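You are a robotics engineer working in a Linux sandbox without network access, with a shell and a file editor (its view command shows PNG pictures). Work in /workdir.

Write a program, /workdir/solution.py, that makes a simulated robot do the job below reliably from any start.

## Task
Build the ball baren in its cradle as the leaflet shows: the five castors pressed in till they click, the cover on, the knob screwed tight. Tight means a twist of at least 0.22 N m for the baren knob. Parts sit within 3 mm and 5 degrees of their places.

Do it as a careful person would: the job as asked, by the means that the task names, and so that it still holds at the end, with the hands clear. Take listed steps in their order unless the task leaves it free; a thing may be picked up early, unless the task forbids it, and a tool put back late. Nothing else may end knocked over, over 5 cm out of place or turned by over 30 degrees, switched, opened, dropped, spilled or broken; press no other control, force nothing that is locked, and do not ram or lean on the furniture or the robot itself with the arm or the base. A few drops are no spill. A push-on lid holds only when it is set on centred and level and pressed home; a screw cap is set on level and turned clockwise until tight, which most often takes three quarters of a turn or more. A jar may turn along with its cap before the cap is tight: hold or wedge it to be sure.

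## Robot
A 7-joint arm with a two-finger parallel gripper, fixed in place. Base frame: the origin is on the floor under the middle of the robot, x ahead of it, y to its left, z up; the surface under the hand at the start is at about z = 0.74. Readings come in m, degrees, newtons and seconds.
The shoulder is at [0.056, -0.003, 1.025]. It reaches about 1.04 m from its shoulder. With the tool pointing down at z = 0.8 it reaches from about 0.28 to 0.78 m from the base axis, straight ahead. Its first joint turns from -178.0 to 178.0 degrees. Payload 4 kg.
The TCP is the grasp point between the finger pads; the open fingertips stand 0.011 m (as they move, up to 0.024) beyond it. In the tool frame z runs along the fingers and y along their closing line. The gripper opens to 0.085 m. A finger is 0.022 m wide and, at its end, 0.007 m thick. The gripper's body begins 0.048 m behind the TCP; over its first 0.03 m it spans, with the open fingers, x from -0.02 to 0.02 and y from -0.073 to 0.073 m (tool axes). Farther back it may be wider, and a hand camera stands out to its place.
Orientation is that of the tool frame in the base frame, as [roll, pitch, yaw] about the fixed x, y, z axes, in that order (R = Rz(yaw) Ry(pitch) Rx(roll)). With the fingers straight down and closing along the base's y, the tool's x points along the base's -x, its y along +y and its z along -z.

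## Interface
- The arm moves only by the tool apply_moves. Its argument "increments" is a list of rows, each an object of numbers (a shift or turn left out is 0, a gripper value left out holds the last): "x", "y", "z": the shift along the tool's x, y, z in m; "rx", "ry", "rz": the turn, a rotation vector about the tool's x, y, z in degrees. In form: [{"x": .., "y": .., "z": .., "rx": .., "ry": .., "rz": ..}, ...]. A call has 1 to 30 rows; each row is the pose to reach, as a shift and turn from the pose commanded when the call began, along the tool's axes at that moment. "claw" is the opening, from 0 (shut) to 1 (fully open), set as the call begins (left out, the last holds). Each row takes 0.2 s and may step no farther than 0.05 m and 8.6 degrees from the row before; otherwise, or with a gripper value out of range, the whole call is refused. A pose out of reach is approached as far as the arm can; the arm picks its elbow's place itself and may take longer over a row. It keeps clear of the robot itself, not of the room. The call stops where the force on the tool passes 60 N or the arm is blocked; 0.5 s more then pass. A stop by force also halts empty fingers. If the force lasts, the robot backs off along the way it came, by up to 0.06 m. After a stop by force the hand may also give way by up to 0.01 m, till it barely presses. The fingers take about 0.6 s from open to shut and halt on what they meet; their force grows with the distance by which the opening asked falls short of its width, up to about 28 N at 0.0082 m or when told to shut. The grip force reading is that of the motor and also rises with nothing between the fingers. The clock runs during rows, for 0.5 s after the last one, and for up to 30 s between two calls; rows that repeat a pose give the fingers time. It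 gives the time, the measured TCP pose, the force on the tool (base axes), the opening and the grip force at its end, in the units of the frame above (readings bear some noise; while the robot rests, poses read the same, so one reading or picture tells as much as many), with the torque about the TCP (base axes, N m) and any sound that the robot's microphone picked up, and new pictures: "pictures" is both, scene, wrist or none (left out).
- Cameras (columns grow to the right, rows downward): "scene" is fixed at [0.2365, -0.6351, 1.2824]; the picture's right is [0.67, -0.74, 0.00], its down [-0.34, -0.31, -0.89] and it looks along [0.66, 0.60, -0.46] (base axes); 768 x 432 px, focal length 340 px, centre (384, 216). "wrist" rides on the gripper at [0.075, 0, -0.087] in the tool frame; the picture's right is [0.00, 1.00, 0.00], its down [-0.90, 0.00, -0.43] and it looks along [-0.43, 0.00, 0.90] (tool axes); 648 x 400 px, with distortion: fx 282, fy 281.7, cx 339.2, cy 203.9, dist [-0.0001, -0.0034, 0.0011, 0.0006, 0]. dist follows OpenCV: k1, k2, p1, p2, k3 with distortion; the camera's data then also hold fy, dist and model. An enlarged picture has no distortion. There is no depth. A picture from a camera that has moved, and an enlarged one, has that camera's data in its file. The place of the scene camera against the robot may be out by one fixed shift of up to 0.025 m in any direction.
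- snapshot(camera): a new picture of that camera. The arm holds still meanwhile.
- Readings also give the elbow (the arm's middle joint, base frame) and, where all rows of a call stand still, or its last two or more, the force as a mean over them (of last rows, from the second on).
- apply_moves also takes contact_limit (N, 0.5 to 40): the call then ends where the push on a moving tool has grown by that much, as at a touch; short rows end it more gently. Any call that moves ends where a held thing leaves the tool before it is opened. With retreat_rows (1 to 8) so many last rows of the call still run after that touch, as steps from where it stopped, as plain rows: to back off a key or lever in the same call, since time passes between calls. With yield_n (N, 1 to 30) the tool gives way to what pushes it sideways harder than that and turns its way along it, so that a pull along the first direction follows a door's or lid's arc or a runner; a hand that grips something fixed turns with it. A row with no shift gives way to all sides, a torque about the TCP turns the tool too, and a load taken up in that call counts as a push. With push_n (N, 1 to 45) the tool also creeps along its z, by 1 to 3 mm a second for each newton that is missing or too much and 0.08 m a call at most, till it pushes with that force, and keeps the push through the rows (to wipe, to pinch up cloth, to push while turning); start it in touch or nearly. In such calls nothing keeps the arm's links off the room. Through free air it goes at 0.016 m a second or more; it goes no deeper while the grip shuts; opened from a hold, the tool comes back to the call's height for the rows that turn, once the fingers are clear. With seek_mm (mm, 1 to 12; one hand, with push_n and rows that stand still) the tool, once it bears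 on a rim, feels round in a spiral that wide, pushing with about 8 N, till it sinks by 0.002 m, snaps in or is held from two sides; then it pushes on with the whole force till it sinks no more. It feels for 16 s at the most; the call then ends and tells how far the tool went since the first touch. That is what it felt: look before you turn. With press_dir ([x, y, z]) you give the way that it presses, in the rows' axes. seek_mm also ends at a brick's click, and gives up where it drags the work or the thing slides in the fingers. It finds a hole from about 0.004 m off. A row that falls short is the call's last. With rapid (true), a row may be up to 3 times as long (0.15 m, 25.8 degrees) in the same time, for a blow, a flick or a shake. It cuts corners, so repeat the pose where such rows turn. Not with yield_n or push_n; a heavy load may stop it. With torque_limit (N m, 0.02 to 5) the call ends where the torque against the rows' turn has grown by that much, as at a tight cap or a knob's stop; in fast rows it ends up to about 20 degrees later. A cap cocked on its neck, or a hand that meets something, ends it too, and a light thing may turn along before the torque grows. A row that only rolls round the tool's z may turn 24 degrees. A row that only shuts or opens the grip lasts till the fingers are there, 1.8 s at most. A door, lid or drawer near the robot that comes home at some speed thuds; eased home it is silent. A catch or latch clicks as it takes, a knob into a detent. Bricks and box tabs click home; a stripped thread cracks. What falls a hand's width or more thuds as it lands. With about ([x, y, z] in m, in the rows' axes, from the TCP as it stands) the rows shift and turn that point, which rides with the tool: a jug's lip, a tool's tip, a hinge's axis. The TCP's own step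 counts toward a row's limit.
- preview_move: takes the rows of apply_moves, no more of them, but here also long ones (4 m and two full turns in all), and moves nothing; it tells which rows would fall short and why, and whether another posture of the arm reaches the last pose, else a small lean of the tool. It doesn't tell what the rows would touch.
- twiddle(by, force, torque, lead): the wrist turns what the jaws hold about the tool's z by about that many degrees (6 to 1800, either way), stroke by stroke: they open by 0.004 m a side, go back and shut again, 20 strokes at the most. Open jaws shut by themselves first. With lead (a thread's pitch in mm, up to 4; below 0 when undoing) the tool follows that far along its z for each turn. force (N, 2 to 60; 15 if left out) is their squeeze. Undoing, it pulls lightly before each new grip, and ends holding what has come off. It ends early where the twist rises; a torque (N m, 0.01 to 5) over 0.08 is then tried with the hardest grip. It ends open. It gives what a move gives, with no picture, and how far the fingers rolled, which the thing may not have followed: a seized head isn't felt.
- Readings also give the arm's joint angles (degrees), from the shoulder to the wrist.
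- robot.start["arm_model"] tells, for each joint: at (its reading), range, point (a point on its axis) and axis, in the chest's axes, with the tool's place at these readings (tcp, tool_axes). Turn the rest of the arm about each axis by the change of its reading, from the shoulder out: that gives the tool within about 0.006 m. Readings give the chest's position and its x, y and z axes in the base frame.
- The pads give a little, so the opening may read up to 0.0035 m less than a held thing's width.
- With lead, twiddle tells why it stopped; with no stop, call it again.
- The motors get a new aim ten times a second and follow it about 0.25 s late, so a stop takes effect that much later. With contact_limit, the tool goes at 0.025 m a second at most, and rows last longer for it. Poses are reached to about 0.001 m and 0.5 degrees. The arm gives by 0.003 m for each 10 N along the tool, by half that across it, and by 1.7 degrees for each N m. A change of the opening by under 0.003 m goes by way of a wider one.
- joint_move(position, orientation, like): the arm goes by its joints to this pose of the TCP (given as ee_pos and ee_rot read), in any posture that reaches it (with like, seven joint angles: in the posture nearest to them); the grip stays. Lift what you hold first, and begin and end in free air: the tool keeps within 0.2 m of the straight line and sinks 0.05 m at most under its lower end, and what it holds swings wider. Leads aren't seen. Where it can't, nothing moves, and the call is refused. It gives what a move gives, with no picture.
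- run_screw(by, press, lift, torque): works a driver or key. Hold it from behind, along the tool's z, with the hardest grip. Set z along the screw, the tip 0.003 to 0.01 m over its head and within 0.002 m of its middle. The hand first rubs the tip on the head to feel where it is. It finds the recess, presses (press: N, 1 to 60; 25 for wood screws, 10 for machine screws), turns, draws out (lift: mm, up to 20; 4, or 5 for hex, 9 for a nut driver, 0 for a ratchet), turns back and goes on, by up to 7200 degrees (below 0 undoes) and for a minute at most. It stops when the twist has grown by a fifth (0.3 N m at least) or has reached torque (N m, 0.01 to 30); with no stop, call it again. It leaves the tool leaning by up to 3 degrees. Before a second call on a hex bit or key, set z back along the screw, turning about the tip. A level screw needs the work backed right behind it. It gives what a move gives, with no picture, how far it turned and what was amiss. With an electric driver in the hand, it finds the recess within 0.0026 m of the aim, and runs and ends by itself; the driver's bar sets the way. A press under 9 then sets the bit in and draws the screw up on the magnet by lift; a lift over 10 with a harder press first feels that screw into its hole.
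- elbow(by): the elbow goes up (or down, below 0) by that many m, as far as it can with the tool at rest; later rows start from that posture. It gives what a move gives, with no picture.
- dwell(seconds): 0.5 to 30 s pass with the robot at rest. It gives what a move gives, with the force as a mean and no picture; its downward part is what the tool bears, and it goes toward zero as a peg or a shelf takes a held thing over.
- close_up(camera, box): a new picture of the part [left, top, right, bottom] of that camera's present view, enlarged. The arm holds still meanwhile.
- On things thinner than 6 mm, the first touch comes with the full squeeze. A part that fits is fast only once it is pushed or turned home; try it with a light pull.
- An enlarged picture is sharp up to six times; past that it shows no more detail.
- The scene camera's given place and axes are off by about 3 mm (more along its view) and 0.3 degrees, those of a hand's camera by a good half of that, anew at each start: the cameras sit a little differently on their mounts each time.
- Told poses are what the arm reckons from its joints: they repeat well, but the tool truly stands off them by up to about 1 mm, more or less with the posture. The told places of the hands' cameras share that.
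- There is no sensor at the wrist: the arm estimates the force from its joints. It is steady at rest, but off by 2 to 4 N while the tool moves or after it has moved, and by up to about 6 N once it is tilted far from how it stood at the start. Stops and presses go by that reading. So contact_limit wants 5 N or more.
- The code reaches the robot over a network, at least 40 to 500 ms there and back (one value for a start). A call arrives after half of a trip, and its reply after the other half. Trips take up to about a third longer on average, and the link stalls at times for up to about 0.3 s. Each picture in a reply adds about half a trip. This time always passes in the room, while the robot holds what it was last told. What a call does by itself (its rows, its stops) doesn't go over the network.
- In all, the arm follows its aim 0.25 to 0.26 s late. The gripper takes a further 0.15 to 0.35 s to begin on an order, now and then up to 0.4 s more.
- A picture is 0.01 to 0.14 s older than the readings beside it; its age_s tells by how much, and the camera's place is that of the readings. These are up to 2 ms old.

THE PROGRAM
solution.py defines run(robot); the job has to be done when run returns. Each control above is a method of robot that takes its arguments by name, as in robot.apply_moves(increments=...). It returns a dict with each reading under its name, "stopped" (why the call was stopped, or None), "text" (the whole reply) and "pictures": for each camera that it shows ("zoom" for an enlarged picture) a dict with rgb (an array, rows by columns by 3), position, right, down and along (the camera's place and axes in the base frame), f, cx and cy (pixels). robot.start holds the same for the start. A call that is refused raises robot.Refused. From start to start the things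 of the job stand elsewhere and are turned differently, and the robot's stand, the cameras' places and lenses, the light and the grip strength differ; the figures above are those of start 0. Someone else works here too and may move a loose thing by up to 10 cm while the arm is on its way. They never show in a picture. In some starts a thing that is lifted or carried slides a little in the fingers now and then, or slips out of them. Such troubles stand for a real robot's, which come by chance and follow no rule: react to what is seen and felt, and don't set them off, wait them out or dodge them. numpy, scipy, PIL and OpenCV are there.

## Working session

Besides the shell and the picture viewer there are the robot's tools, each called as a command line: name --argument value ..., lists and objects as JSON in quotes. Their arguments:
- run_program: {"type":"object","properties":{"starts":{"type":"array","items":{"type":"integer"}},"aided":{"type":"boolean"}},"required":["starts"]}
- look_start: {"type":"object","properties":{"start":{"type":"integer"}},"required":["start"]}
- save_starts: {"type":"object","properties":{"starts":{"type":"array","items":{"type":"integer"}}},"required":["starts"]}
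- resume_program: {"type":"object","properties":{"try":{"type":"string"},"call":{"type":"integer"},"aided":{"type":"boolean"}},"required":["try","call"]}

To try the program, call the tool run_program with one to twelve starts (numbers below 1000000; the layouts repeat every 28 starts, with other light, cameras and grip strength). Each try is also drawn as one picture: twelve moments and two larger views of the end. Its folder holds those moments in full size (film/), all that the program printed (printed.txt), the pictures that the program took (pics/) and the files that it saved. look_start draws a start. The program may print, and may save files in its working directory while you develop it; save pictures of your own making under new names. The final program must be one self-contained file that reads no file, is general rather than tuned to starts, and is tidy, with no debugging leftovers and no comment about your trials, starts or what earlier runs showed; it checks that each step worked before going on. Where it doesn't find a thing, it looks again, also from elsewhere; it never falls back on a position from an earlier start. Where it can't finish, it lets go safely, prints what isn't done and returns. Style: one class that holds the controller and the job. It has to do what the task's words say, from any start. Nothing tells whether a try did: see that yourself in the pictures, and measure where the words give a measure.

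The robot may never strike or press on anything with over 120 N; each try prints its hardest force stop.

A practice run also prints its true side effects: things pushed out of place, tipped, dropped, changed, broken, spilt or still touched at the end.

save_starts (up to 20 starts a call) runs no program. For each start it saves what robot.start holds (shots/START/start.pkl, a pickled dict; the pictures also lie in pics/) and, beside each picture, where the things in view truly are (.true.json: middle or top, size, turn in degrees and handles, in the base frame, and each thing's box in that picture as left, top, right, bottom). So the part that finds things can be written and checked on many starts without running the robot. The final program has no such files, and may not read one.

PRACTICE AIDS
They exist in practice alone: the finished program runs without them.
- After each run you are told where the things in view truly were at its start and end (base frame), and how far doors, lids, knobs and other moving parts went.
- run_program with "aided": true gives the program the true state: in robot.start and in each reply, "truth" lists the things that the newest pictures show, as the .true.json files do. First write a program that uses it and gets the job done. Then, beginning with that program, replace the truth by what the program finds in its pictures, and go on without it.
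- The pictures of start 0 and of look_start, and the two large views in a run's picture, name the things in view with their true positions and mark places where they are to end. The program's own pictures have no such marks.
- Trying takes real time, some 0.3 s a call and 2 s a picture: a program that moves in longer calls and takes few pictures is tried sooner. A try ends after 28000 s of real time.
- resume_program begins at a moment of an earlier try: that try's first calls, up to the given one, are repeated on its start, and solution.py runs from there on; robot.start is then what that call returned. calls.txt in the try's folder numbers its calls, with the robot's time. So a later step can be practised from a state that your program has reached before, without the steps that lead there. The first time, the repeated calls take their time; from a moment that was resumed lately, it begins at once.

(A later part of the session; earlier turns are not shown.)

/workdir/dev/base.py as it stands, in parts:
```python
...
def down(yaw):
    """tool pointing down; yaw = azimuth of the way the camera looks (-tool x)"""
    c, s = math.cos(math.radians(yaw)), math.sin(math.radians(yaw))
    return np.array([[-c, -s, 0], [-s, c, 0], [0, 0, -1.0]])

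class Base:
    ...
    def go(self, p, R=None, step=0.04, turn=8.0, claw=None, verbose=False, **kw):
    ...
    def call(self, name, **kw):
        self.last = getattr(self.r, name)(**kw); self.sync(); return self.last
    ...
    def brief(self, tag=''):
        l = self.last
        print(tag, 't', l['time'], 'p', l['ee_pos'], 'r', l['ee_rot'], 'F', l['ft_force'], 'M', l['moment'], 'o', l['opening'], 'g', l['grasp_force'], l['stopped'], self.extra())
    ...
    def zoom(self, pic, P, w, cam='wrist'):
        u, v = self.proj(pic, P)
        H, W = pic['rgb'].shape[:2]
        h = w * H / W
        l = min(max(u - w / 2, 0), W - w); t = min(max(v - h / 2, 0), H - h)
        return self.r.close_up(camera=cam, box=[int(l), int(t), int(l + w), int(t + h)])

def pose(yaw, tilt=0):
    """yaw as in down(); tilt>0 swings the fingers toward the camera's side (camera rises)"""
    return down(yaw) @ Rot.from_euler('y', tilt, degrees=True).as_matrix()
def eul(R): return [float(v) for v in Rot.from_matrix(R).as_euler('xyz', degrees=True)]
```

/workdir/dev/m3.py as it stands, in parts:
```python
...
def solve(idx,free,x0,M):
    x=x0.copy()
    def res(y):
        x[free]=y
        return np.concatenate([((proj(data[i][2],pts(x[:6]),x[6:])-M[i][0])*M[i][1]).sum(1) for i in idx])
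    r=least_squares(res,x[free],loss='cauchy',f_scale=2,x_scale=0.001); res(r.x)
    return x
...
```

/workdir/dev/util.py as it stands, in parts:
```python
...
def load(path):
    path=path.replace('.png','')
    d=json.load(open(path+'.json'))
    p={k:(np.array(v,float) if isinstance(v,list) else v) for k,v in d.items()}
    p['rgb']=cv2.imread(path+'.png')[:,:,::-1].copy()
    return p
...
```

```bash
cd /workdir && mkdir -p src && cat > src/a_head.py <<'EOF'
"""Builds the ball baren: five castors clicked into the sole, the cover on, the knob tight."""
import itertools
from types import SimpleNamespace

import cv2
import numpy as np
from scipy import ndimage
from scipy.spatial.transform import Rotation

UP = np.array([0.0, 0.0, 1.0])
TABLE_Z = 0.74

# The arm, and the hand camera's place and its line of sight past the fingers in the tool frame.
UPPER_ARM, FOREARM, HAND = 0.4208, 0.3143, 0.3095
STROKE = 0.085
CAMERA = np.array([0.075, 0.0, -0.087])
GAZE = np.array([-0.208, 0.0, 0.978])

# The sole in its cradle; heights of what stands on it count from its top face.
SOLE_HEIGHT = 0.026
CRADLE_RADIUS = 0.075
HOLE_CIRCLE, HOLE_RADIUS = 0.038, 0.0093
STUD_HEIGHT = 0.047

# The loose parts are turned bodies. profile: (radius, height) in mm from foot to top, with
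# height 0 in the middle of the band that the fingers grip. rests: the ways in which one can
# lie on a flat surface, as its axis' angle from the vertical.
CASTOR = SimpleNamespace(
    name="castor", width=0.024, rests=(0, 74, 90, 180),
    profile=0.001 * np.array([(0, -21.5), (1.85, -21.2), (3.5, -20.4), (4.8, -19.1),
                              (5.65, -17.5), (7.5, -17.5), (9, -16), (9, -5.5), (12, -5.5),
                              (12, 4.5), (11, 5.5), (0, 5.5)]))
COVER = SimpleNamespace(
    name="cover", width=0.034, rests=(0,),
    profile=0.001 * np.array([(4.5, -14), (54, -14), (54, -8), (17, -8), (17, 8), (4.5, 8),
                              (4.5, -14)]))
KNOB = SimpleNamespace(
    name="knob", width=0.046, rests=(0, 90, 180),
    profile=0.001 * np.array([(0, -18), (15, -18), (15, -10), (23, -10), (23, 10),
                              (16, 13), (8, 14.5), (0, 15)]))


EOF
cat > src/b_geom.py <<'EOF'
def unit(v):
    return v / (np.linalg.norm(v, axis=-1, keepdims=True) + 1e-12)


def heading(angle):
    """The level unit vector(s) at that azimuth, in radians."""
    return np.stack([np.cos(angle), np.sin(angle), np.zeros_like(angle, float)], -1)


def turn(vector):
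    return Rotation.from_rotvec(vector).as_matrix()


def swing(a, b):
    """The rotation vector of the shortest turn from direction a to direction b."""
    across = np.cross(a, b)
    return unit(across) * np.arctan2(np.linalg.norm(across), a @ b)


def angle_between(a, b):
    return np.degrees(np.arccos(np.clip(np.sum(a * b, -1), -1, 1)))


def frame_about(z, towards):
    """Axes (as columns) with the given z and with x as near to `towards` as it can be."""
    y = np.cross(z, towards)
    if np.linalg.norm(y) < 1e-9:
        y = np.cross(z, np.eye(3)[np.argmin(np.abs(z))])
    y = unit(y)
    return np.column_stack([np.cross(y, z), y, z])


def pointing_down(azimuth, lean=0.0):
    """Tool axes with the camera's side at that azimuth and the fingers leant towards it."""
    return frame_about(-UP, heading(azimuth)) @ turn([0, lean, 0])


def project(view, points):
    local = (points - view.position) @ view.axes
    return local[..., :2] / np.maximum(local[..., 2:], 1e-4) * view.f + view.centre


def sample(view, points):
    """The picture's colours at a two-dimensional array of points; NaN outside of it."""
    return cv2.remap(view.image, project(view, points).astype(np.float32), None,
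                     cv2.INTER_LINEAR, borderValue=(np.nan,) * 3)


def at_height(view, point, z):
    """Where the line of sight to the point is at the height z."""
    ray = point - view.position
    return view.position + ray * (z - view.position[2]) / ray[..., 2:]


def rest_height(kind, axis):
    """How far the middle of a part is above its lowest point."""
    radius, height = kind.profile.T
    return np.max(radius * np.hypot(axis[0], axis[1]) - height * axis[2])


def outline(kind, centre, axis, eye):
    """Points and tangents of the creases and silhouettes that a part shows to the eye."""
    axes = frame_about(axis, eye - centre)
    local_eye = (eye - centre) @ axes
    corners = kind.profile
    size = corners[:, 0].max()
    spacing = size / 8
    sides = np.diff(corners, axis=0)
    along = unit(sides)
    normals = along[:, ::-1] * [1, -1]
    # A side faces the eye where gain * cos(azimuth) + bias is positive.
    gain = normals[:, 0] * local_eye[0] + 1e-12
    bias = normals[:, 1] * local_eye[2] - np.sum(normals * corners[:-1], 1)
    rows = []
    for i, (radius, height) in enumerate(corners[:-1]):
        if i:
            a = np.linspace(0, 2 * np.pi, int(2 * np.pi * radius / spacing), endpoint=False)
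            before, after = (gain[k] * np.cos(a) + bias[k] > 0 for k in (i - 1, i))
            shown = before | after if along[i - 1] @ along[i] < 0.85 else before != after
            rows += [(radius, height, b, 0, 0, 1) for b in a[shown]]
        if abs(bias[i]) < abs(gain[i]):
            a = np.arccos(-bias[i] / gain[i])
            count = max(1, round(np.linalg.norm(sides[i]) / spacing))
            rows += [(*(corners[i] + sides[i] * (k + 0.5) / count), b, *along[i], 0)
                     for k in range(count) for b in (a, -a)]
    radius, height, a, outward, upward, around = np.array(rows).T[..., None]
    spoke = heading(a[:, 0])
    points = radius * spoke + height * UP
    tangents = outward * spoke + upward * UP + around * np.cross(UP, spoke)
    rays = unit(local_eye - points)
    way = points[:, None] + rays[:, None] * size * np.geomspace(0.03, 2.5, 16)[:, None]
    skin = corners[:np.argmax(corners[:, 1]) + 1]
    girth = np.interp(way[..., 2], skin[:, 1], skin[:, 0], left=0, right=0)
    seen = ~np.any(np.hypot(way[..., 0], way[..., 1]) < girth - 0.005 * size, 1)
    seen &= np.abs(np.sum(rays * tangents, 1)) < 0.93
    return centre + points[seen] @ axes.T, tangents[seen] @ axes.T


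def seek_edges(view, points, tangents, span):
    """Looks across each contour point for an edge: gives the way, the distance and a weight."""
    across = unit(np.cross(points - view.position, tangents))
    pixel = np.linalg.norm(points.mean(0) - view.position) / view.f
    step = max(0.6 * pixel, span / 20)
    count = int(max(span / step, 3)) + 1
    offsets = step * np.arange(-count, count + 1)
    lines = points[:, None] + offsets[:, None] * across[:, None]
    colours = np.mean([sample(view, lines + k * 1.5 * pixel * tangents[:, None])
                       for k in range(-2, 3)], 0)
    slope = np.nan_to_num(np.linalg.norm(np.gradient(colours, axis=1), axis=2)) * pixel / step
    left, middle, right = slope[:, :-2], slope[:, 1:-1], slope[:, 2:]
    strength = middle ** 2 / (middle ** 2 + view.faint ** 2) * (middle >= np.maximum(left, right))
    nearness = np.exp(-(offsets[1:-1] / offsets[-1]) ** 2)
    best = np.arange(len(points)), np.argmax(strength * nearness, 1)
    bend = np.maximum((2 * middle - left - right)[best], 1e-9)
    between = np.clip(0.5 * (right - left)[best] / bend, -0.5, 0.5)
    return across, offsets[1:-1][best[1]] + between * step, strength[best]


def robust_step(jacobian, distances, weights, scale, drift, sigma):
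    """A least-squares step that discounts stray edges and keeps drift + step near zero."""
    step = np.zeros(jacobian.shape[1])
    stiffness = (scale / sigma) ** 2
    for _ in range(4):
        w = weights / (1 + ((distances - jacobian @ step) / scale) ** 2) ** 2
        step = np.linalg.solve(jacobian.T * w @ jacobian + np.diag(stiffness),
                               jacobian.T * w @ distances - stiffness * drift)
    return step


def fit_part(views, kind, centre, axis, sigma=(0.02, 0.02, 0.02, 0.5, 0.5, 0.5)):
    """Draws a part's outline onto the nearest edges; score is the share of it that they bear out."""
    size = kind.profile[:, 0].max()
    drift = np.zeros(6)
    for span in size * np.array([0.16, 0.12, 0.08, 0.06, 0.04, 0.04]):
        jacobian, distances, weights = [], [], []
        for view in views:
            points, tangents = outline(kind, centre, axis, view.position)
            across, distance, weight = seek_edges(view, points, tangents, span)
            jacobian.append(np.hstack([across, np.cross(points - centre, across)]))
            distances.append(distance)
            weights.append(weight)
        jacobian, distances, weights = map(np.concatenate, (jacobian, distances, weights))
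        step = robust_step(jacobian, distances, weights, span / 2, drift, np.array(sigma))
        drift += step
        centre, axis = centre + step[:3], turn(step[3:]) @ axis
    pixel = np.linalg.norm(centre - views[0].position) / views[0].f
    misses = (distances - jacobian @ step) / max(0.025 * size, 0.8 * pixel)
    return SimpleNamespace(kind=kind, centre=centre, axis=axis,
                           score=np.mean(weights * np.exp(-misses ** 2)))


def make_view(picture, mount):
    """A picture with its camera, corrected by the mount's shift and turn in the camera's axes."""
    axes = np.column_stack([picture["right"], picture["down"], picture["along"]])
    # On a logarithmic scale contrasts hardly depend on the light.
    image = np.log(cv2.GaussianBlur(picture["rgb"].astype(np.float32), (0, 0), 0.7) + 20)
    return SimpleNamespace(image=image, position=picture["position"] + axes @ mount[:3],
                           axes=axes @ turn(mount[3:]), f=picture["f"], faint=0.012,
                           centre=np.array([picture["cx"], picture["cy"]]))


EOF
cat >> dev/util.py <<'EOF'
def lib(*names):
    import glob
    ns={}
    files=[f for f in sorted(glob.glob('/workdir/src/*.py')) if not names or f.split('/')[-1][0] in names]
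    for f in files: exec(compile(open(f).read(),f,'exec'),ns)
    from types import SimpleNamespace
    L=SimpleNamespace(**ns); L.ns=ns
    return L
def bgr(view): return np.clip(np.exp(view.image)-20,0,255).astype(np.uint8)[:,:,::-1].copy()
def draw(L,view,part,im=None,col=(0,255,255),r=1):
    im=bgr(view) if im is None else im
    P,T=L.outline(part.kind,part.centre,part.axis,view.position)
    for u,v in L.project(view,P): cv2.circle(im,(int(u*16),int(v*16)),int(r*16),col,-1,cv2.LINE_AA,4)
    return im
def tile(ims,cols,size=None,labels=None):
    if size: ims=[cv2.resize(i,size,interpolation=cv2.INTER_AREA) for i in ims]
    h=max(i.shape[0] for i in ims);w=max(i.shape[1] for i in ims)
    M=np.zeros(((len(ims)+cols-1)//cols*h,cols*w,3),np.uint8)
    for k,i in enumerate(ims):
        M[k//cols*h:k//cols*h+i.shape[0],k%cols*w:k%cols*w+i.shape[1]]=i
        if labels: cv2.putText(M,labels[k],(k%cols*w+2,k//cols*h+12),0,0.4,(0,255,255),1)
    return M
EOF
cat > dev/m4.py <<'EOF'
from util import *
L=lib('a','b'); np.set_printoptions(precision=4,suppress=True)
ims=[]
def t(f,kind,c,a):
    v=L.make_view(load(f),np.zeros(6)); p=L.fit_part([v],kind,np.array(c),L.unit(np.array(a,float)))
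    for i in range(3): p=L.fit_part([v],kind,p.centre,p.axis)
    print(f,p.centre,p.axis,p.score); ims.append(draw(L,v,p))
P='runs/003_start3/pics/'
t(P+'006_zoom',L.CASTOR,[0.463,0.236,0.7615],[0,0,1])
t(P+'008_zoom',L.CASTOR,[0.596,0.2,0.753],[0.2,1,0.28])
t(P+'010_zoom',L.CASTOR,[0.667,0.018,0.752],[1,0,0])
t(P+'013_zoom',L.COVER,[0.445,-0.17,0.754],[0,0,1])
t(P+'015_zoom',L.KNOB,[0.461,-0.359,0.758],[0,0,1])
p=load('runs/004_start0/pics/003_zoom'); v=L.make_view(p,np.zeros(6))
def ray(u,w,z): return L.at_height(v,v.position+v.axes@[(u-p['cx'])/p['f'],(w-p['cy'])/p['f'],1],z)
t('runs/004_start0/pics/003_zoom',L.KNOB,ray(101,209,0.758),[0,0,1])
t('runs/004_start0/pics/003_zoom',L.COVER,ray(562,215,0.754),[0,0,1])
ims[-2]=cv2.resize(ims[-2][120:300,0:290],(648,400),interpolation=cv2.INTER_CUBIC); ims[-1]=ims[-1][:400,120:]
ims.append(cv2.resize(cv2.imread('runs/008_start0/pics/217_zoom.png')[70:270,200:524],(648,400),interpolation=cv2.INTER_CUBIC)*2)
ims.append(cv2.resize(cv2.imread('runs/008_start0/pics/229_zoom.png')[110:310,200:524],(648,400),interpolation=cv2.INTER_CUBIC))
cv2.imwrite('v/a.png',tile(ims,3))
EOF
python3 dev/m4.py
```

```text
runs/003_start3/pics/006_zoom [0.4637 0.2344 0.7577] [ 0.0026 -0.0009  1.    ] 0.8906969546790451
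runs/003_start3/pics/008_zoom [0.5929 0.1993 0.755 ] [0.1717 0.9543 0.2448] 0.43524339568782167
runs/003_start3/pics/010_zoom [0.6707 0.0193 0.7448] [ 0.996   0.0705 -0.0541] 0.44132864419227025
runs/003_start3/pics/013_zoom [ 0.4453 -0.1714  0.7498] [0.0008 0.0015 1.    ] 0.9815274379950628
runs/003_start3/pics/015_zoom [ 0.4666 -0.3603  0.7453] [-0.0132 -0.0711  0.9974] 0.7824080057575706
runs/004_start0/pics/003_zoom [ 0.5127 -0.1887  0.7504] [0.0021 0.0478 0.9989] 0.7164240944088377
runs/004_start0/pics/003_zoom [ 0.6096 -0.3105  0.7586] [0.0017 0.0027 1.    ] 0.9877345057516648
```

View /workdir/v/a.png

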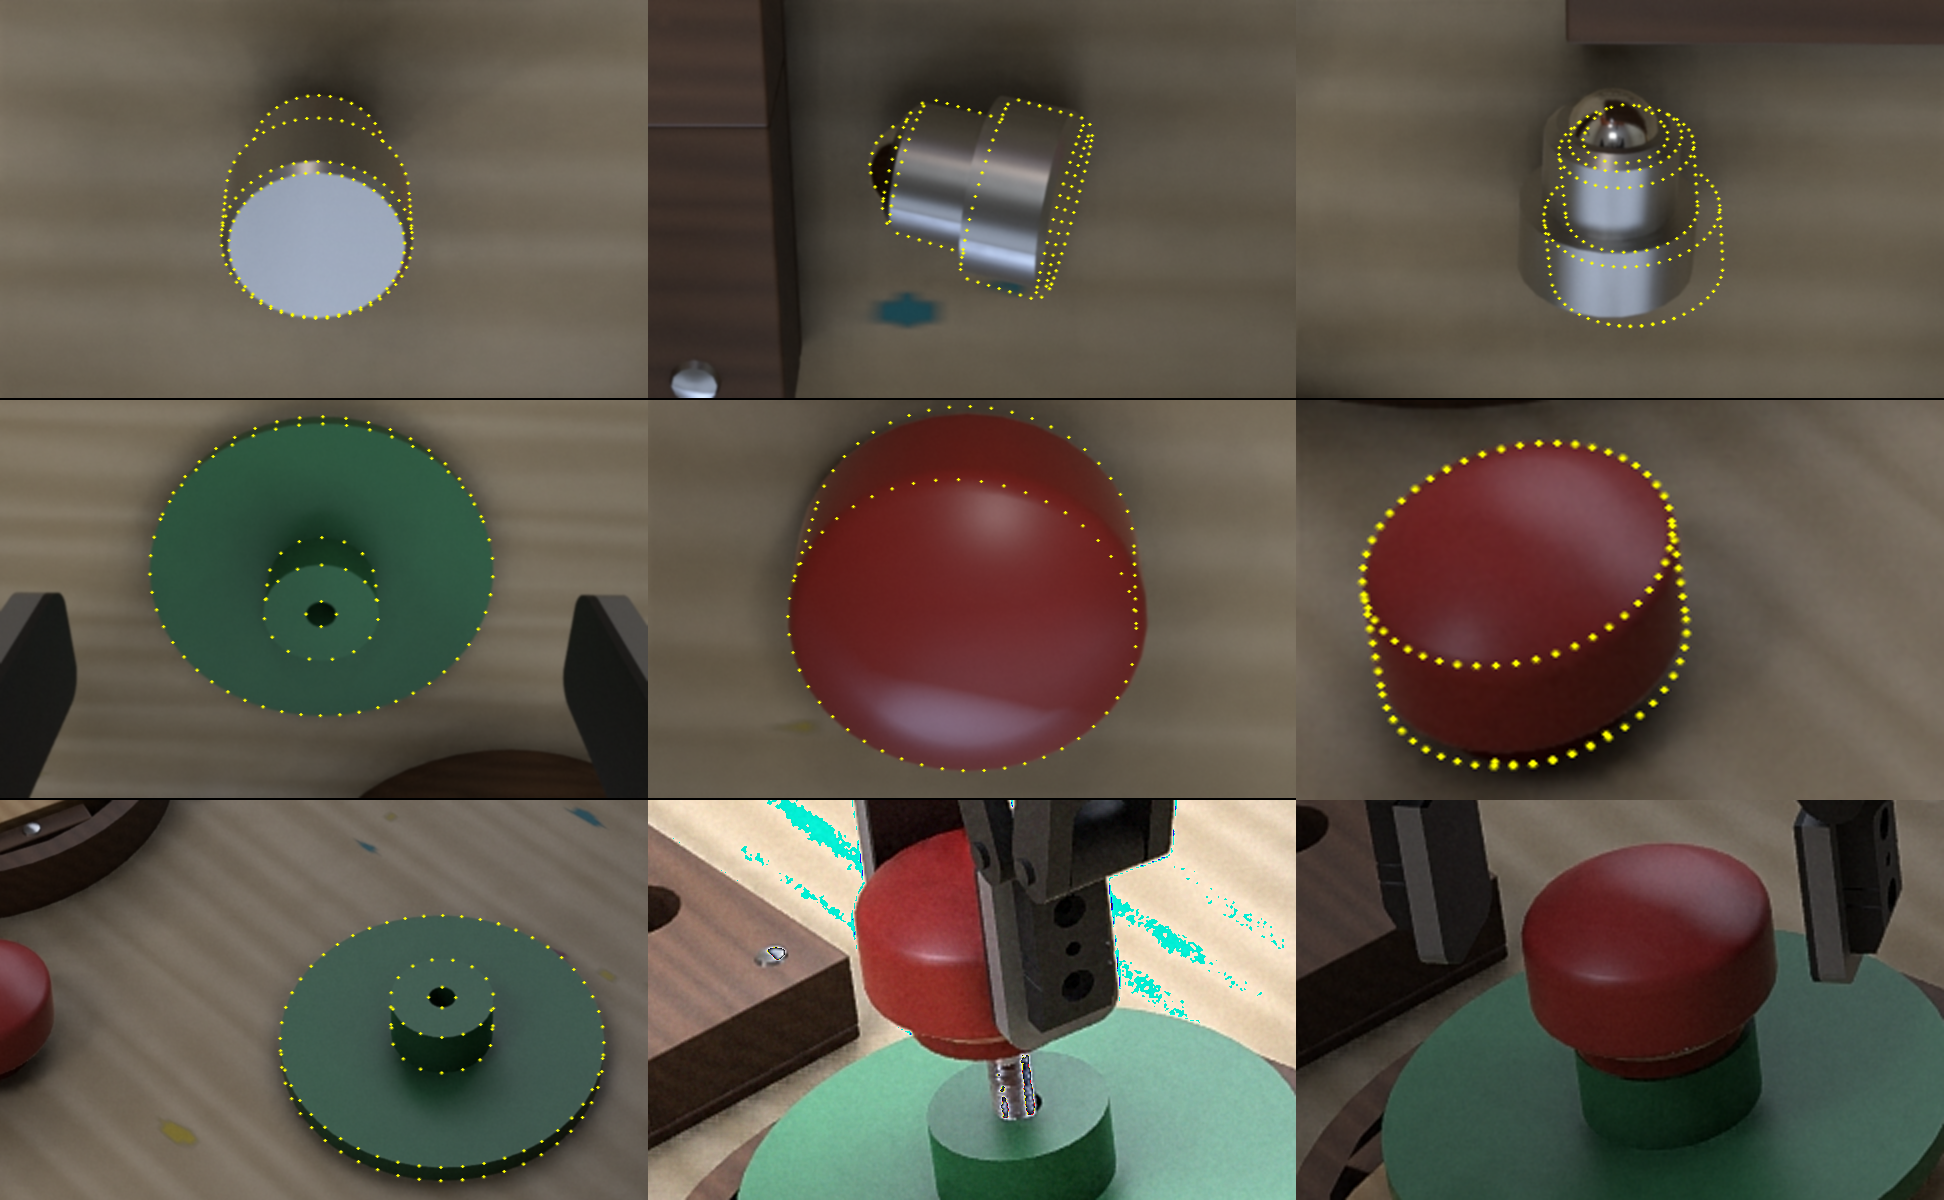

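```bash
cd /workdir && cat > src/c_find.py <<'EOF'
def top_view(view, centre, half, cell):
    """The picture laid onto the level plane through centre (rows along x), and its points."""
    steps = np.arange(-half, half + cell / 2, cell)
    points = centre + steps[:, None, None] * [1, 0, 0] + steps[:, None] * [0, 1, 0]
    return sample(view, points), points


def hole_places(centre, phase):
    return centre + HOLE_CIRCLE * heading(phase + np.arange(5) * 2 * np.pi / 5)


def spot_sole(view, around, half, cell):
    """The best ring of five dark holes in a picture: (contrast, centre, phase)."""
    image, points = top_view(view, around, half, cell)
    a = np.linspace(0, 2 * np.pi, 8, endpoint=False)

    def shifted(values, offset):
        return np.roll(values, np.round(-offset[:2] / cell).astype(int), (0, 1))

    red = cv2.GaussianBlur(image[..., 0], (0, 0), 0.001 / cell)
    contrast = np.min([shifted(red, 1.45 * HOLE_RADIUS * d) - shifted(red, 0.55 * HOLE_RADIUS * d)
                       for d in heading(a)], 0)
    contrast = cv2.GaussianBlur(np.maximum(np.nan_to_num(contrast), 0), (0, 0), 0.0015 / cell)
    best = (-1.0, None, None)
    for phase in np.radians(np.arange(0, 72, 3)):
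        holes = [shifted(contrast, offset) for offset in hole_places(np.zeros(3), phase)]
        score = np.sort(holes, 0)[:3].mean(0)
        at = np.unravel_index(np.argmax(score), score.shape)
        if score[at] > best[0]:
            best = (score[at], points[at], phase)
    return best


def fit_sole(pictures, centre, phase):
    """Fits the sole's holes and the camera's mount together: (centre, phase, mount, score)."""
    a = np.linspace(0, 2 * np.pi, 32, endpoint=False)
    tangents = np.tile(heading(a + np.pi / 2), (5, 1))

    def rims(at, angle):
        return (hole_places(at, angle)[:, None] + HOLE_RADIUS * heading(a)).reshape(-1, 3)

    sigma = np.array([1, 1, 0.003, 1, 0.002, 0.002, 0.003, 0.004, 0.004, 0.004]) / 12
    state = np.zeros(10)
    spots = [spot_sole(make_view(p, state[4:]), centre, 0.07, 0.0007)[1:] for p in pictures]
    for span in (0.003, 0.002, 0.0015, 0.001):
        jacobian, distances, weights = [], [], []
        points = rims(centre + state[:3], phase + state[3])
        for picture, spot in zip(pictures, spots):
            view = make_view(picture, state[4:])
            start = points if state.any() else rims(*spot)
            across, distance, weight = seek_edges(view, start, tangents, span)
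            jacobian.append(np.hstack([across, np.cross(points - centre, across)[:, 2:],
                                       -across @ view.axes,
                                       -np.cross(points - view.position, across) @ view.axes]))
            distances.append(distance + np.sum((start - points) * across, 1))
            weights.append(weight)
        jacobian, distances, weights = map(np.concatenate, (jacobian, distances, weights))
        step = robust_step(jacobian, distances, weights, span / 2 if state.any() else span,
                           state, sigma if state.any() else 6 * sigma)
        state += step
    score = np.mean(weights * np.exp(-((distances - jacobian @ step) / 0.0007) ** 2))
    return centre + state[:3], phase + state[3], state[4:], score


EOF
cat > dev/e7.py <<'EOF'
class D(Base):
    def __init__(self, robot):
        super().__init__(robot)
        m = robot.start['arm_model']
        self.shoulder = np.array(robot.start['chest position']) + [m['point'][0][0], m['point'][0][1], m['point'][1][2]]
        self.mount = np.zeros(6)
    def az(self, p): return math.atan2(*(p - self.shoulder)[1::-1])
    def eye(self):
        A = self.R @ np.array([[0,1,0],[-0.9026,0,-0.4305],[-0.4305,0,0.9026]]).T
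        w = self.r.start['pictures']['wrist']
        return SimpleNamespace(position=self.p + self.R @ CAMERA, axes=A, f=w['f'], centre=np.array([w['cx'], w['cy']]))
    def shot(self, P, half):
        e = self.eye(); uv = project(e, P); size = np.array([648, 400.])
        h = np.clip(2 * half * e.f / ((P - e.position) @ e.axes[:, 2]), 67, 400)
        wh = size * h / 400
        lo = np.clip(uv - wh / 2, 0, size - wh)
        r = self.r.close_up(camera='wrist', box=[int(round(v)) for v in (*lo, *(lo + wh))])
        z = r['pictures']['zoom']; z['truth'] = r.get('truth'); z['tool'] = (self.p, self.R)
        return z
    def aim(self, P, dist, twist, lean):
        R = pointing_down(self.az(P) + math.radians(twist), math.radians(lean))
        return P - R @ (CAMERA + dist * GAZE), R

def run(robot):
    b = D(robot)
    out = dict(find=[], cal=[], survey=[], parts=[])
    b.go([*b.p[:2], 1.09])
    a0 = b.az(b.p)
    p = b.shoulder + 0.48 * heading(a0); p[2] = 1.1
    try:
        b.call('joint_move', position=p.tolist(), orientation=eul(pointing_down(a0, 0.2)), like=[math.degrees(a0), 10, 0, 85, 0, 70, 0])
    except robot.Refused as e: print('refused', e)
    b.brief(); print(b.last['joint angles'])
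    best = (0,)
    for d in (0, 40, 80):
        a = a0 - np.sign(a0) * math.radians(d)
        P = b.shoulder + 0.57 * heading(a); P[2] = 0.766
        b.go(*b.aim(P, 0.46, 0, 12))
        z = b.shot(P, 0.33); out['find'].append(z)
        best = spot_sole(make_view(z, b.mount), P, 0.45, 0.002); print('spot', best)
        if best[0] > 0.25: break
    S = best[1]
    for dist, twist, lean in ((0.32, 0, 12), (0.2, -85, 0), (0.21, 0, 35), (0.2, 85, 0)):
        b.go(*b.aim(S, dist, twist, lean)); out['cal'].append(b.shot(S, 0.062))
    S, ph, b.mount, sc = fit_sole(out['cal'], S, best[2]); print('sole', S, ph, b.mount * 1000, sc)
    out.update(sole=(S, ph), mount=b.mount)
    b.go(*b.aim(S, 0.38, 0, 12))
    a0 = b.az(S); flip = 1
    for r, ds in ((0.56, (0, 20, 40)), (0.76, (30, 15, 0, -15, -30)), (0.56, (-20, -40)), (0.36, (-45, -15, 15, 45))):
        for d in ds:
            P = b.shoulder + r * heading(a0 + math.radians(d)); P[2] = 0.74
            b.go(*b.aim(P, 0.40, 0, 12 if r < 0.7 else 18)); out['survey'].append(b.shot(P, 0.15))
    things = {}
    for z in out['survey']:
        for t in z['truth']:
            if t['name'] in ('ball castor', 'baren knob', 'baren cover'): things[tuple(t['centre'])] = t
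    for c, t in sorted(things.items(), key=lambda x: -b.az(np.array(x[0]))):
        P = np.array(c); r = np.linalg.norm((P - b.shoulder)[:2])
        b.go(*b.aim(P, 0.27, 0, 12 if r < 0.6 else 35))
        out['parts'].append((t, b.shot(P, 0.035 if 'castor' in t['name'] else 0.05 if 'knob' in t['name'] else 0.08)))
    pickle.dump(out, open('data.pkl', 'wb'))
    if abs(S[0] - 0.595) < 0.003 and (0.515, -0.207, 0.756) in things:
        c = [0.515, -0.207]
        b.go([*c, 0.9], down(160)); b.go([*c, 0.82], down(160)); b.go([*c, 0.78], down(160))
        b.call('apply_moves', increments=[{'z': 0}], claw=0)
        b.go([*c, 1.0]); b.go([0.42, -0.42, 1.2], down(50)); b.brief()
        b.zoom(robot.start['pictures']['scene'], b.p + [0, 0, -0.02], 140, 'scene')
        b.go([0.42, -0.42, 1.22], pose(50, -25)); b.brief()
        b.zoom(robot.start['pictures']['scene'], b.p + [0, 0, -0.02], 140, 'scene')
        b.go([0.42, -0.42, 1.22], pose(50, -55)); b.brief()
        b.zoom(robot.start['pictures']['scene'], b.p + [0, 0, -0.02], 140, 'scene')
EOF
cat src/a_head.py src/b_geom.py src/c_find.py dev/base.py dev/e7.py > solution.py
cat > dev/m5.py <<'EOF'
from util import *
import pickle,time
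L=lib('a','b','c'); np.set_printoptions(precision=4,suppress=True)
for i in range(0,28):
    v=L.make_view(load(f'shots/{i}/pics/000_wrist'),np.zeros(6)); t=time.time()
    print(i,L.spot_sole(v,np.r_[v.position[:2]+[0.15,0],0.766],0.45,0.002),round(time.time()-t,2))
d=pickle.load(open('runs/006_start0/cal.pkl','rb'))
for idx in (range(12),[0,2,4,9],[0,2,3,8]):
    r=L.fit_sole([d[i][2] for i in idx],np.array([0.597,-0.102,0.766]),0.0); print(r[0],r[1],r[2]*1000,r[3])
EOF
python3 dev/m5.py
```

```text
0 (np.float32(0.035983), array([0.5739, 0.0521, 0.766 ]), np.float64(0.0)) 0.37
1 (np.float32(0.6149375), array([0.457 , 0.4569, 0.766 ]), np.float64(0.7853981633974483)) 0.31
2 (np.float32(0.5712747), array([ 0.5949, -0.2026,  0.766 ]), np.float64(0.0)) 0.3
3 (np.float32(0.02818265), array([0.5732, 0.0506, 0.766 ]), np.float64(0.0)) 0.31
4 (np.float32(0.54511714), array([0.4545, 0.4534, 0.766 ]), np.float64(0.7853981633974483)) 0.31
5 (np.float32(0.51295894), array([0.5597, 0.3499, 0.766 ]), np.float64(0.7853981633974483)) 0.31
6 (np.float32(0.45876384), array([0.5272, 0.3829, 0.766 ]), np.float64(0.7853981633974483)) 0.31
7 (np.float32(0.6238885), array([ 0.5432, -0.1512,  0.766 ]), np.float64(0.0)) 0.31
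8 (np.float32(0.7014759), array([ 0.5917, -0.151 ,  0.766 ]), np.float64(0.0)) 0.31
9 (np.float32(0.5838066), array([ 0.54  , -0.0472,  0.766 ]), np.float64(0.0)) 0.33
10 (np.float32(0.57747453), array([ 0.5932, -0.1514,  0.766 ]), np.float64(0.0)) 0.31
11 (np.float32(0.5874694), array([0.5967, 0.3167, 0.766 ]), np.float64(0.7853981633974483)) 0.31
12 (np.float32(0.049766887), array([0.4307, 0.5201, 0.766 ]), np.float64(0.7853981633974483)) 0.31
13 (np.float32(0.672414), array([0.5277, 0.3829, 0.766 ]), np.float64(0.7853981633974483)) 0.31
14 (np.float32(0.33458078), array([ 0.5906, -0.1496,  0.766 ]), np.float64(0.0)) 0.32
15 (np.float32(0.49472174), array([0.5977, 0.3099, 0.766 ]), np.float64(0.7853981633974483)) 0.3
16 (np.float32(0.3641061), array([0.4894, 0.4914, 0.766 ]), np.float64(0.7853981633974483)) 0.3
17 (np.float32(0.49476966), array([0.4886, 0.4193, 0.766 ]), np.float64(0.7853981633974483)) 0.3
18 (np.float32(0.6642866), array([0.5271, 0.3807, 0.766 ]), np.float64(0.7853981633974483)) 0.29
19 (np.float32(0.41831437), array([ 0.5432, -0.1971,  0.766 ]), np.float64(0.0)) 0.29
20 (np.float32(0.4063172), array([0.4896, 0.4196, 0.766 ]), np.float64(0.7853981633974483)) 0.3
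21 (np.float32(0.60991716), array([ 0.5919, -0.1521,  0.766 ]), np.float64(0.0)) 0.3
22 (np.float32(0.60887545), array([0.5229, 0.3862, 0.766 ]), np.float64(0.7853981633974483)) 0.29
23 (np.float32(0.6368192), array([ 0.5892, -0.0466,  0.766 ]), np.float64(0.0)) 0.29
24 (np.float32(0.15743946), array([ 0.595 , -0.0008,  0.766 ]), np.float64(0.0)) 0.29
25 (np.float32(0.033538375), array([ 0.6363, -0.0774,  0.766 ]), np.float64(0.05235987755982989)) 0.3
26 (np.float32(0.5617425), array([0.5935, 0.3116, 0.766 ]), np.float64(0.7853981633974483)) 0.29
27 (np.float32(0.68262047), array([ 0.5953, -0.1485,  0.766 ]), np.float64(0.0)) 0.29
[ 0.5955 -0.1008  0.765 ] -0.001955336405331585 [ 0.7263  0.7069 -0.4835 -0.5181  0.3213 -0.2382] 0.8256010739575962
[ 0.5955 -0.1009  0.7653] -0.0024329894039411193 [ 0.534   0.8071 -0.2726 -0.4268  0.3995  0.0596] 0.8191100474515093
[ 0.5957 -0.1007  0.7658] -0.0019728207782573823 [ 0.7566  0.698  -0.4922 -0.3821  0.0702 -0.1203] 0.838861777750864
```

run_program --starts '[0,3,26]' --aided true

```text
start 0: the program ran to its end; ended at 73 s after 66 calls; force stops 0; side effects: baren knob is still touched; picture: runs/010_start0/film.png
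truly, at the start (base frame, m): baren cover middle [0.617, -0.32, 0.751], turned 99.0 degrees; ball castor middle [0.689, 0.045, 0.754], turned -115.0 degrees; ball castor middle [0.637, 0.197, 0.754], turned 177.0 degrees; ball castor middle [0.408, -0.079, 0.754], turned 120.0 degrees; ball castor middle [0.709, -0.101, 0.754], turned -26.0 degrees; ball castor middle [0.457, -0.096, 0.754], turned -134.0 degrees; baren knob middle [0.515, -0.207, 0.756], turned 154.0 degrees; orange t-shirt middle [0.425, -0.556, 0.772], its own corners (two of the hem, then the upper outer ends) [[0.457, -0.577, 0.741], [0.457, -0.558, 0.743], [0.409, -0.465, 0.741], [0.489, -0.617, 0.746]], the middle of its top edge [0.314, -0.59, 0.744], 21% lying open
truly, at the end (base frame, m): baren cover middle [0.617, -0.32, 0.751], turned 99.0 degrees; ball castor middle [0.689, 0.045, 0.754], turned -115.0 degrees; ball castor middle [0.637, 0.197, 0.754], turned 177.0 degrees; ball castor middle [0.408, -0.079, 0.754], turned 120.0 degrees; ball castor middle [0.709, -0.101, 0.754], turned -26.0 degrees; ball castor middle [0.457, -0.096, 0.754], turned -134.0 degrees; baren knob middle [0.496, -0.251, 1.02], turned 130.0 degrees; baren sole middle [0.6, -0.1, 0.784], turned -90.0 degrees; orange t-shirt middle [0.425, -0.556, 0.772], its own corners (two of the hem, then the upper outer ends) [[0.457, -0.577, 0.741], [0.457, -0.558, 0.743], [0.409, -0.465, 0.741], [0.489, -0.617, 0.746]], the middle of its top edge [0.314, -0.59, 0.744], 21% lying open; folded teal t-shirt middle [0.675, -0.524, 0.771], turned -89.0 degrees; folded teal t-shirt middle [0.685, -0.52, 0.75], turned -91.0 degrees
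-0.37148953  0.5119035   0.11840122] 0.7981705777220898
time: 71.6
ee_pos: [0.4964, -0.2516, 1.0431]
ee_rot: [179.8, -0.4, -43.0]
ft_force: [-1.1, -0.4, -1.0]
moment: [-0.07, -0.07, 0.2]
opening: 0.0456
grasp_force: 25.2
joint angles: [-175.5, -49.1, -92.2, 70.1, -50.3, 100.9, 25.8]
elbow: [0.38, 0.037, 1.2959]
out of reach, approached as far as the arm can: row 4 (row 4: joint 1 at its end (1 is at the shoulder); short by 0.023 m and 8.0 degrees)
joints allow a turn about the tool's z of: [200.0, -150.0]
chest position: [0.0, -0.0, 1.0249]
chest axes: [[1.0, 0.0, 0.0], [0.0, 1.0, 0.0], [0.0, 0.0, 1.0]]
 t 71.6 p [0.4964, -0.2516, 1.0431] r [179.8, -0.4, -43.0] F [-1.1, -0.4, -1.0] M [-0.07, -0.07, 0.2] o 0.0456 g 25.2 None out of reach, approached as far as the arm can: row 4 (row 4: joint 1 at its end (1 is at the shoulder); short by 0.023 m and 8.0 degrees)
time: 72.5
ee_pos: [0.4963, -0.2515, 1.0438]
ee_rot: [179.8, -0.4, -43.5]
ft_force: [0.8, -0.3, -0.3]
moment: [0.02, 0.26, 0.08]
opening: 0.0456
grasp_force: 24.3
joint angles: [-175.3, -52.3, -86.1, 70.0, -54.8, 104.6, 27.9]
elbow: [0.395, 0.0391, 1.277]
out of reach, approached as far as the arm can: row 1 (row 1: joint 1 at its end (1 is at the shoulder); short by 0.02 m and 7.0 degrees)
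joints allow a turn about the tool's z of: [200.0, -150.0]
chest position: [0.0, -0.0, 1.0249]
chest axes: [[1.0, 0.0, 0.0], [0.0, 1.0, 0.0], [0.0, 0.0, 1.0]]
 t 72.5 p [0.4963, -0.2515, 1.0438] r [179.8, -0.4, -43.5] F [0.8, -0.3, -0.3] M [0.02, 0.26, 0.08] o 0.0456 g 24.3 None out of reach, approached as far as the arm can: row 1 (row 1: joint 1 at its end (1 is at the shoulder); short by 0.02 m and 7.0 degrees)
time: 73.4
ee_pos: [0.4965, -0.2512, 1.0445]
ee_rot: [179.7, -0.4, -44.0]
ft_force: [-0.3, -0.2, -0.3]
moment: [0.0, 0.06, 0.01]
opening: 0.0456
grasp_force: 24.5
joint angles: [-175.4, -53.8, -83.4, 70.0, -56.8, 106.3, 28.6]
elbow: [0.4012, 0.0391, 1.268]
out of reach, approached as far as the arm can: row 1 (row 1: joint 1 at its end (1 is at the shoulder); short by 0.019 m and 8.0 degrees)
joints allow a turn about the tool's z of: [200.0, -150.0]
chest position: [0.0, -0.0, 1.0249]
chest axes: [[1.0, 0.0, 0.0], [0.0, 1.0, 0.0], [0.0, 0.0, 1.0]]
 t 73.4 p [0.4965, -0.2512, 1.0445] r [179.7, -0.4, -44.0] F [-0.3, -0.2, -0.3] M [0.0, 0.06, 0.01] o 0.0456 g 24.5 None out of reach, approached as far as the arm can: row 1 (row 1: joint 1 at its end (1 is at the shoulder); short by 0.019 m and 8.0 degrees)

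start 3: the program ran to its end; ended at 74 s after 55 calls; force stops 0; side effects: none; picture: runs/010_start3/film.png
truly, at the start (base frame, m): baren cover middle [0.445, -0.17, 0.751], turned -20.0 degrees; ball castor middle [0.463, 0.236, 0.754], turned -15.0 degrees; ball castor middle [0.716, 0.132, 0.754], turned -64.0 degrees; ball castor middle [0.595, 0.193, 0.751], turned 7.0 degrees; ball castor middle [0.712, -0.028, 0.754], turned -103.0 degrees; ball castor middle [0.659, 0.018, 0.752], turned -93.0 degrees; baren knob middle [0.461, -0.359, 0.756], turned 90.0 degrees; orange t-shirt middle [0.425, -0.556, 0.772], its own corners (two of the hem, then the upper outer ends) [[0.457, -0.577, 0.741], [0.457, -0.558, 0.743], [0.409, -0.465, 0.741], [0.489, -0.617, 0.746]], the middle of its top edge [0.314, -0.59, 0.744], 21% lying open
truly, at the end (base frame, m): baren cover middle [0.445, -0.17, 0.751], turned -20.0 degrees; ball castor middle [0.716, 0.132, 0.754], turned -64.0 degrees; ball castor middle [0.595, 0.193, 0.751], turned 7.0 degrees; ball castor middle [0.712, -0.028, 0.754], turned -103.0 degrees; ball castor middle [0.659, 0.018, 0.752], turned -93.0 degrees; baren knob middle [0.461, -0.359, 0.756], turned 90.0 degrees; orange t-shirt middle [0.425, -0.556, 0.772], its own corners (two of the hem, then the upper outer ends) [[0.457, -0.577, 0.741], [0.457, -0.558, 0.743], [0.409, -0.465, 0.741], [0.489, -0.617, 0.746]], the middle of its top edge [0.314, -0.59, 0.744], 21% lying open; baren sole middle [0.6, -0.1, 0.784], turned -90.0 degrees; folded teal t-shirt middle [0.675, -0.524, 0.771], turned -89.0 degrees; folded teal t-shirt middle [0.685, -0.52, 0.75], turned -91.0 degrees
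 t 8.1 p [0.3257, -0.4001, 1.0996] r [180.0, -11.3, -56.5] F [-0.9, 1.3, 0.2] M [-0.05, -0.03, 0.04] o 0.0853 g 0.0 None 
[-55.3, 14.7, 1.7, 80.6, -0.6, 73.5, 0.6]
spot (np.float32(0.3156265), array([ 0.59541386, -0.10271149,  0.766     ]), np.float64(0.0))
sole [ 0.59436293 -0.10009293  0.76536492] -0.005066254555750012 [ 0.42620039  0.03503012 -1.09342165  0.17039633  0.34284795  0.08020063] 0.7587969573049845
time: 73.8
ee_pos: [0.4208, -0.3147, 0.9261]
ee_rot: [179.6, -12.0, -40.7]
ft_force: [-1.4, 1.2, -0.9]
moment: [-0.3, -0.16, 0.03]
opening: 0.0853
grasp_force: 0.0
joint angles: [-175.4, -56.3, -86.0, 102.1, -66.2, 79.8, 58.2]
elbow: [0.4111, 0.04, 1.253]
out of reach, approached as far as the arm can: row 5 (row 5: joint 1 at its end (1 is at the shoulder); short by 0.008 m and 1.0 degrees)
joints allow a turn about the tool's z of: [230.0, -120.0]
chest position: [-0.0001, -0.0, 1.0249]
chest axes: [[1.0, 0.0, 0.0], [0.0, 1.0, 0.0], [0.0, 0.0, 1.0]]

start 26: the program ran to its end; ended at 75 s after 55 calls; force stops 0; side effects: none; picture: runs/010_start26/film.png
truly, at the start (base frame, m): baren cover middle [0.68, 0.155, 0.751], turned -167.0 degrees; ball castor middle [0.504, 0.55, 0.754], turned 13.0 degrees; ball castor middle [0.298, 0.325, 0.754], turned -21.0 degrees; ball castor middle [0.483, 0.187, 0.754], turned -53.0 degrees; ball castor middle [0.531, 0.499, 0.754], turned 143.0 degrees; ball castor middle [0.543, 0.387, 0.754], turned 152.0 degrees; baren knob middle [0.648, -0.053, 0.756], turned -163.0 degrees
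truly, at the end (base frame, m): baren cover middle [0.68, 0.155, 0.751], turned -167.0 degrees; ball castor middle [0.504, 0.55, 0.754], turned 13.0 degrees; ball castor middle [0.298, 0.325, 0.754], turned -21.0 degrees; ball castor middle [0.483, 0.187, 0.754], turned -53.0 degrees; ball castor middle [0.531, 0.499, 0.754], turned 143.0 degrees; ball castor middle [0.543, 0.387, 0.754], turned 152.0 degrees; baren knob middle [0.648, -0.053, 0.756], turned -163.0 degrees; orange t-shirt middle [0.8, -0.128, 0.772], its own corners (two of the hem, then the upper outer ends) [[0.838, -0.121, 0.741], [0.824, -0.107, 0.743], [0.725, -0.075, 0.741], [0.889, -0.126, 0.746]], the middle of its top edge [0.745, -0.231, 0.744], 21% lying open; baren sole middle [0.601, 0.318, 0.784], turned -45.0 degrees; folded teal t-shirt middle [0.954, 0.071, 0.771], turned -44.0 degrees; folded teal t-shirt middle [0.959, 0.081, 0.75], turned -46.0 degrees
 t 8.7 p [0.5346, -0.0726, 1.0999] r [179.9, -11.6, -8.6] F [-1.0, -1.7, 0.7] M [0.12, -0.14, 0.07] o 0.0851 g 0.0 None 
[-6.1, 14.4, 3.7, 80.9, -1.1, 73.2, 1.2]
spot (np.float32(0.61284995), array([0.60167533, 0.31190263, 0.766     ]), np.float64(0.7853981633974483))
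sole [0.59735058 0.31471573 0.76559628] 0.7854936542225285 [-0.72651086  1.46266705  0.05768019 -1.58792278 -0.71149916 -0.16607014] 0.956263338746297
```

```bash
cd /workdir; ls runs; cat > dev/m6.py <<'EOF'
from util import *
import pickle,glob,sys
d=pickle.load(open(sorted(glob.glob('runs/*_start3/data.pkl'))[-1],'rb'))
ims=[z['rgb'][:,:,::-1] for z in d['find']+d['survey']+[p[1] for p in d['parts']]]
cv2.imwrite('v/a.png',tile(ims,6,(324,200)))
f=sorted(glob.glob(sorted(glob.glob('runs/*_start0'))[-1]+'/pics/*zoom.png'))[-3:]
cv2.imwrite('v/b.png',tile([(255*(cv2.imread(x)[:,100:700]/255.)**0.6).astype(np.uint8) for x in f],3))
EOF
python3 dev/m6.py
```

```text
003_start3
004_start0
005_start0
006_start0
007_start0
008_start0
009_start0
010_start0
010_start26
010_start3
```

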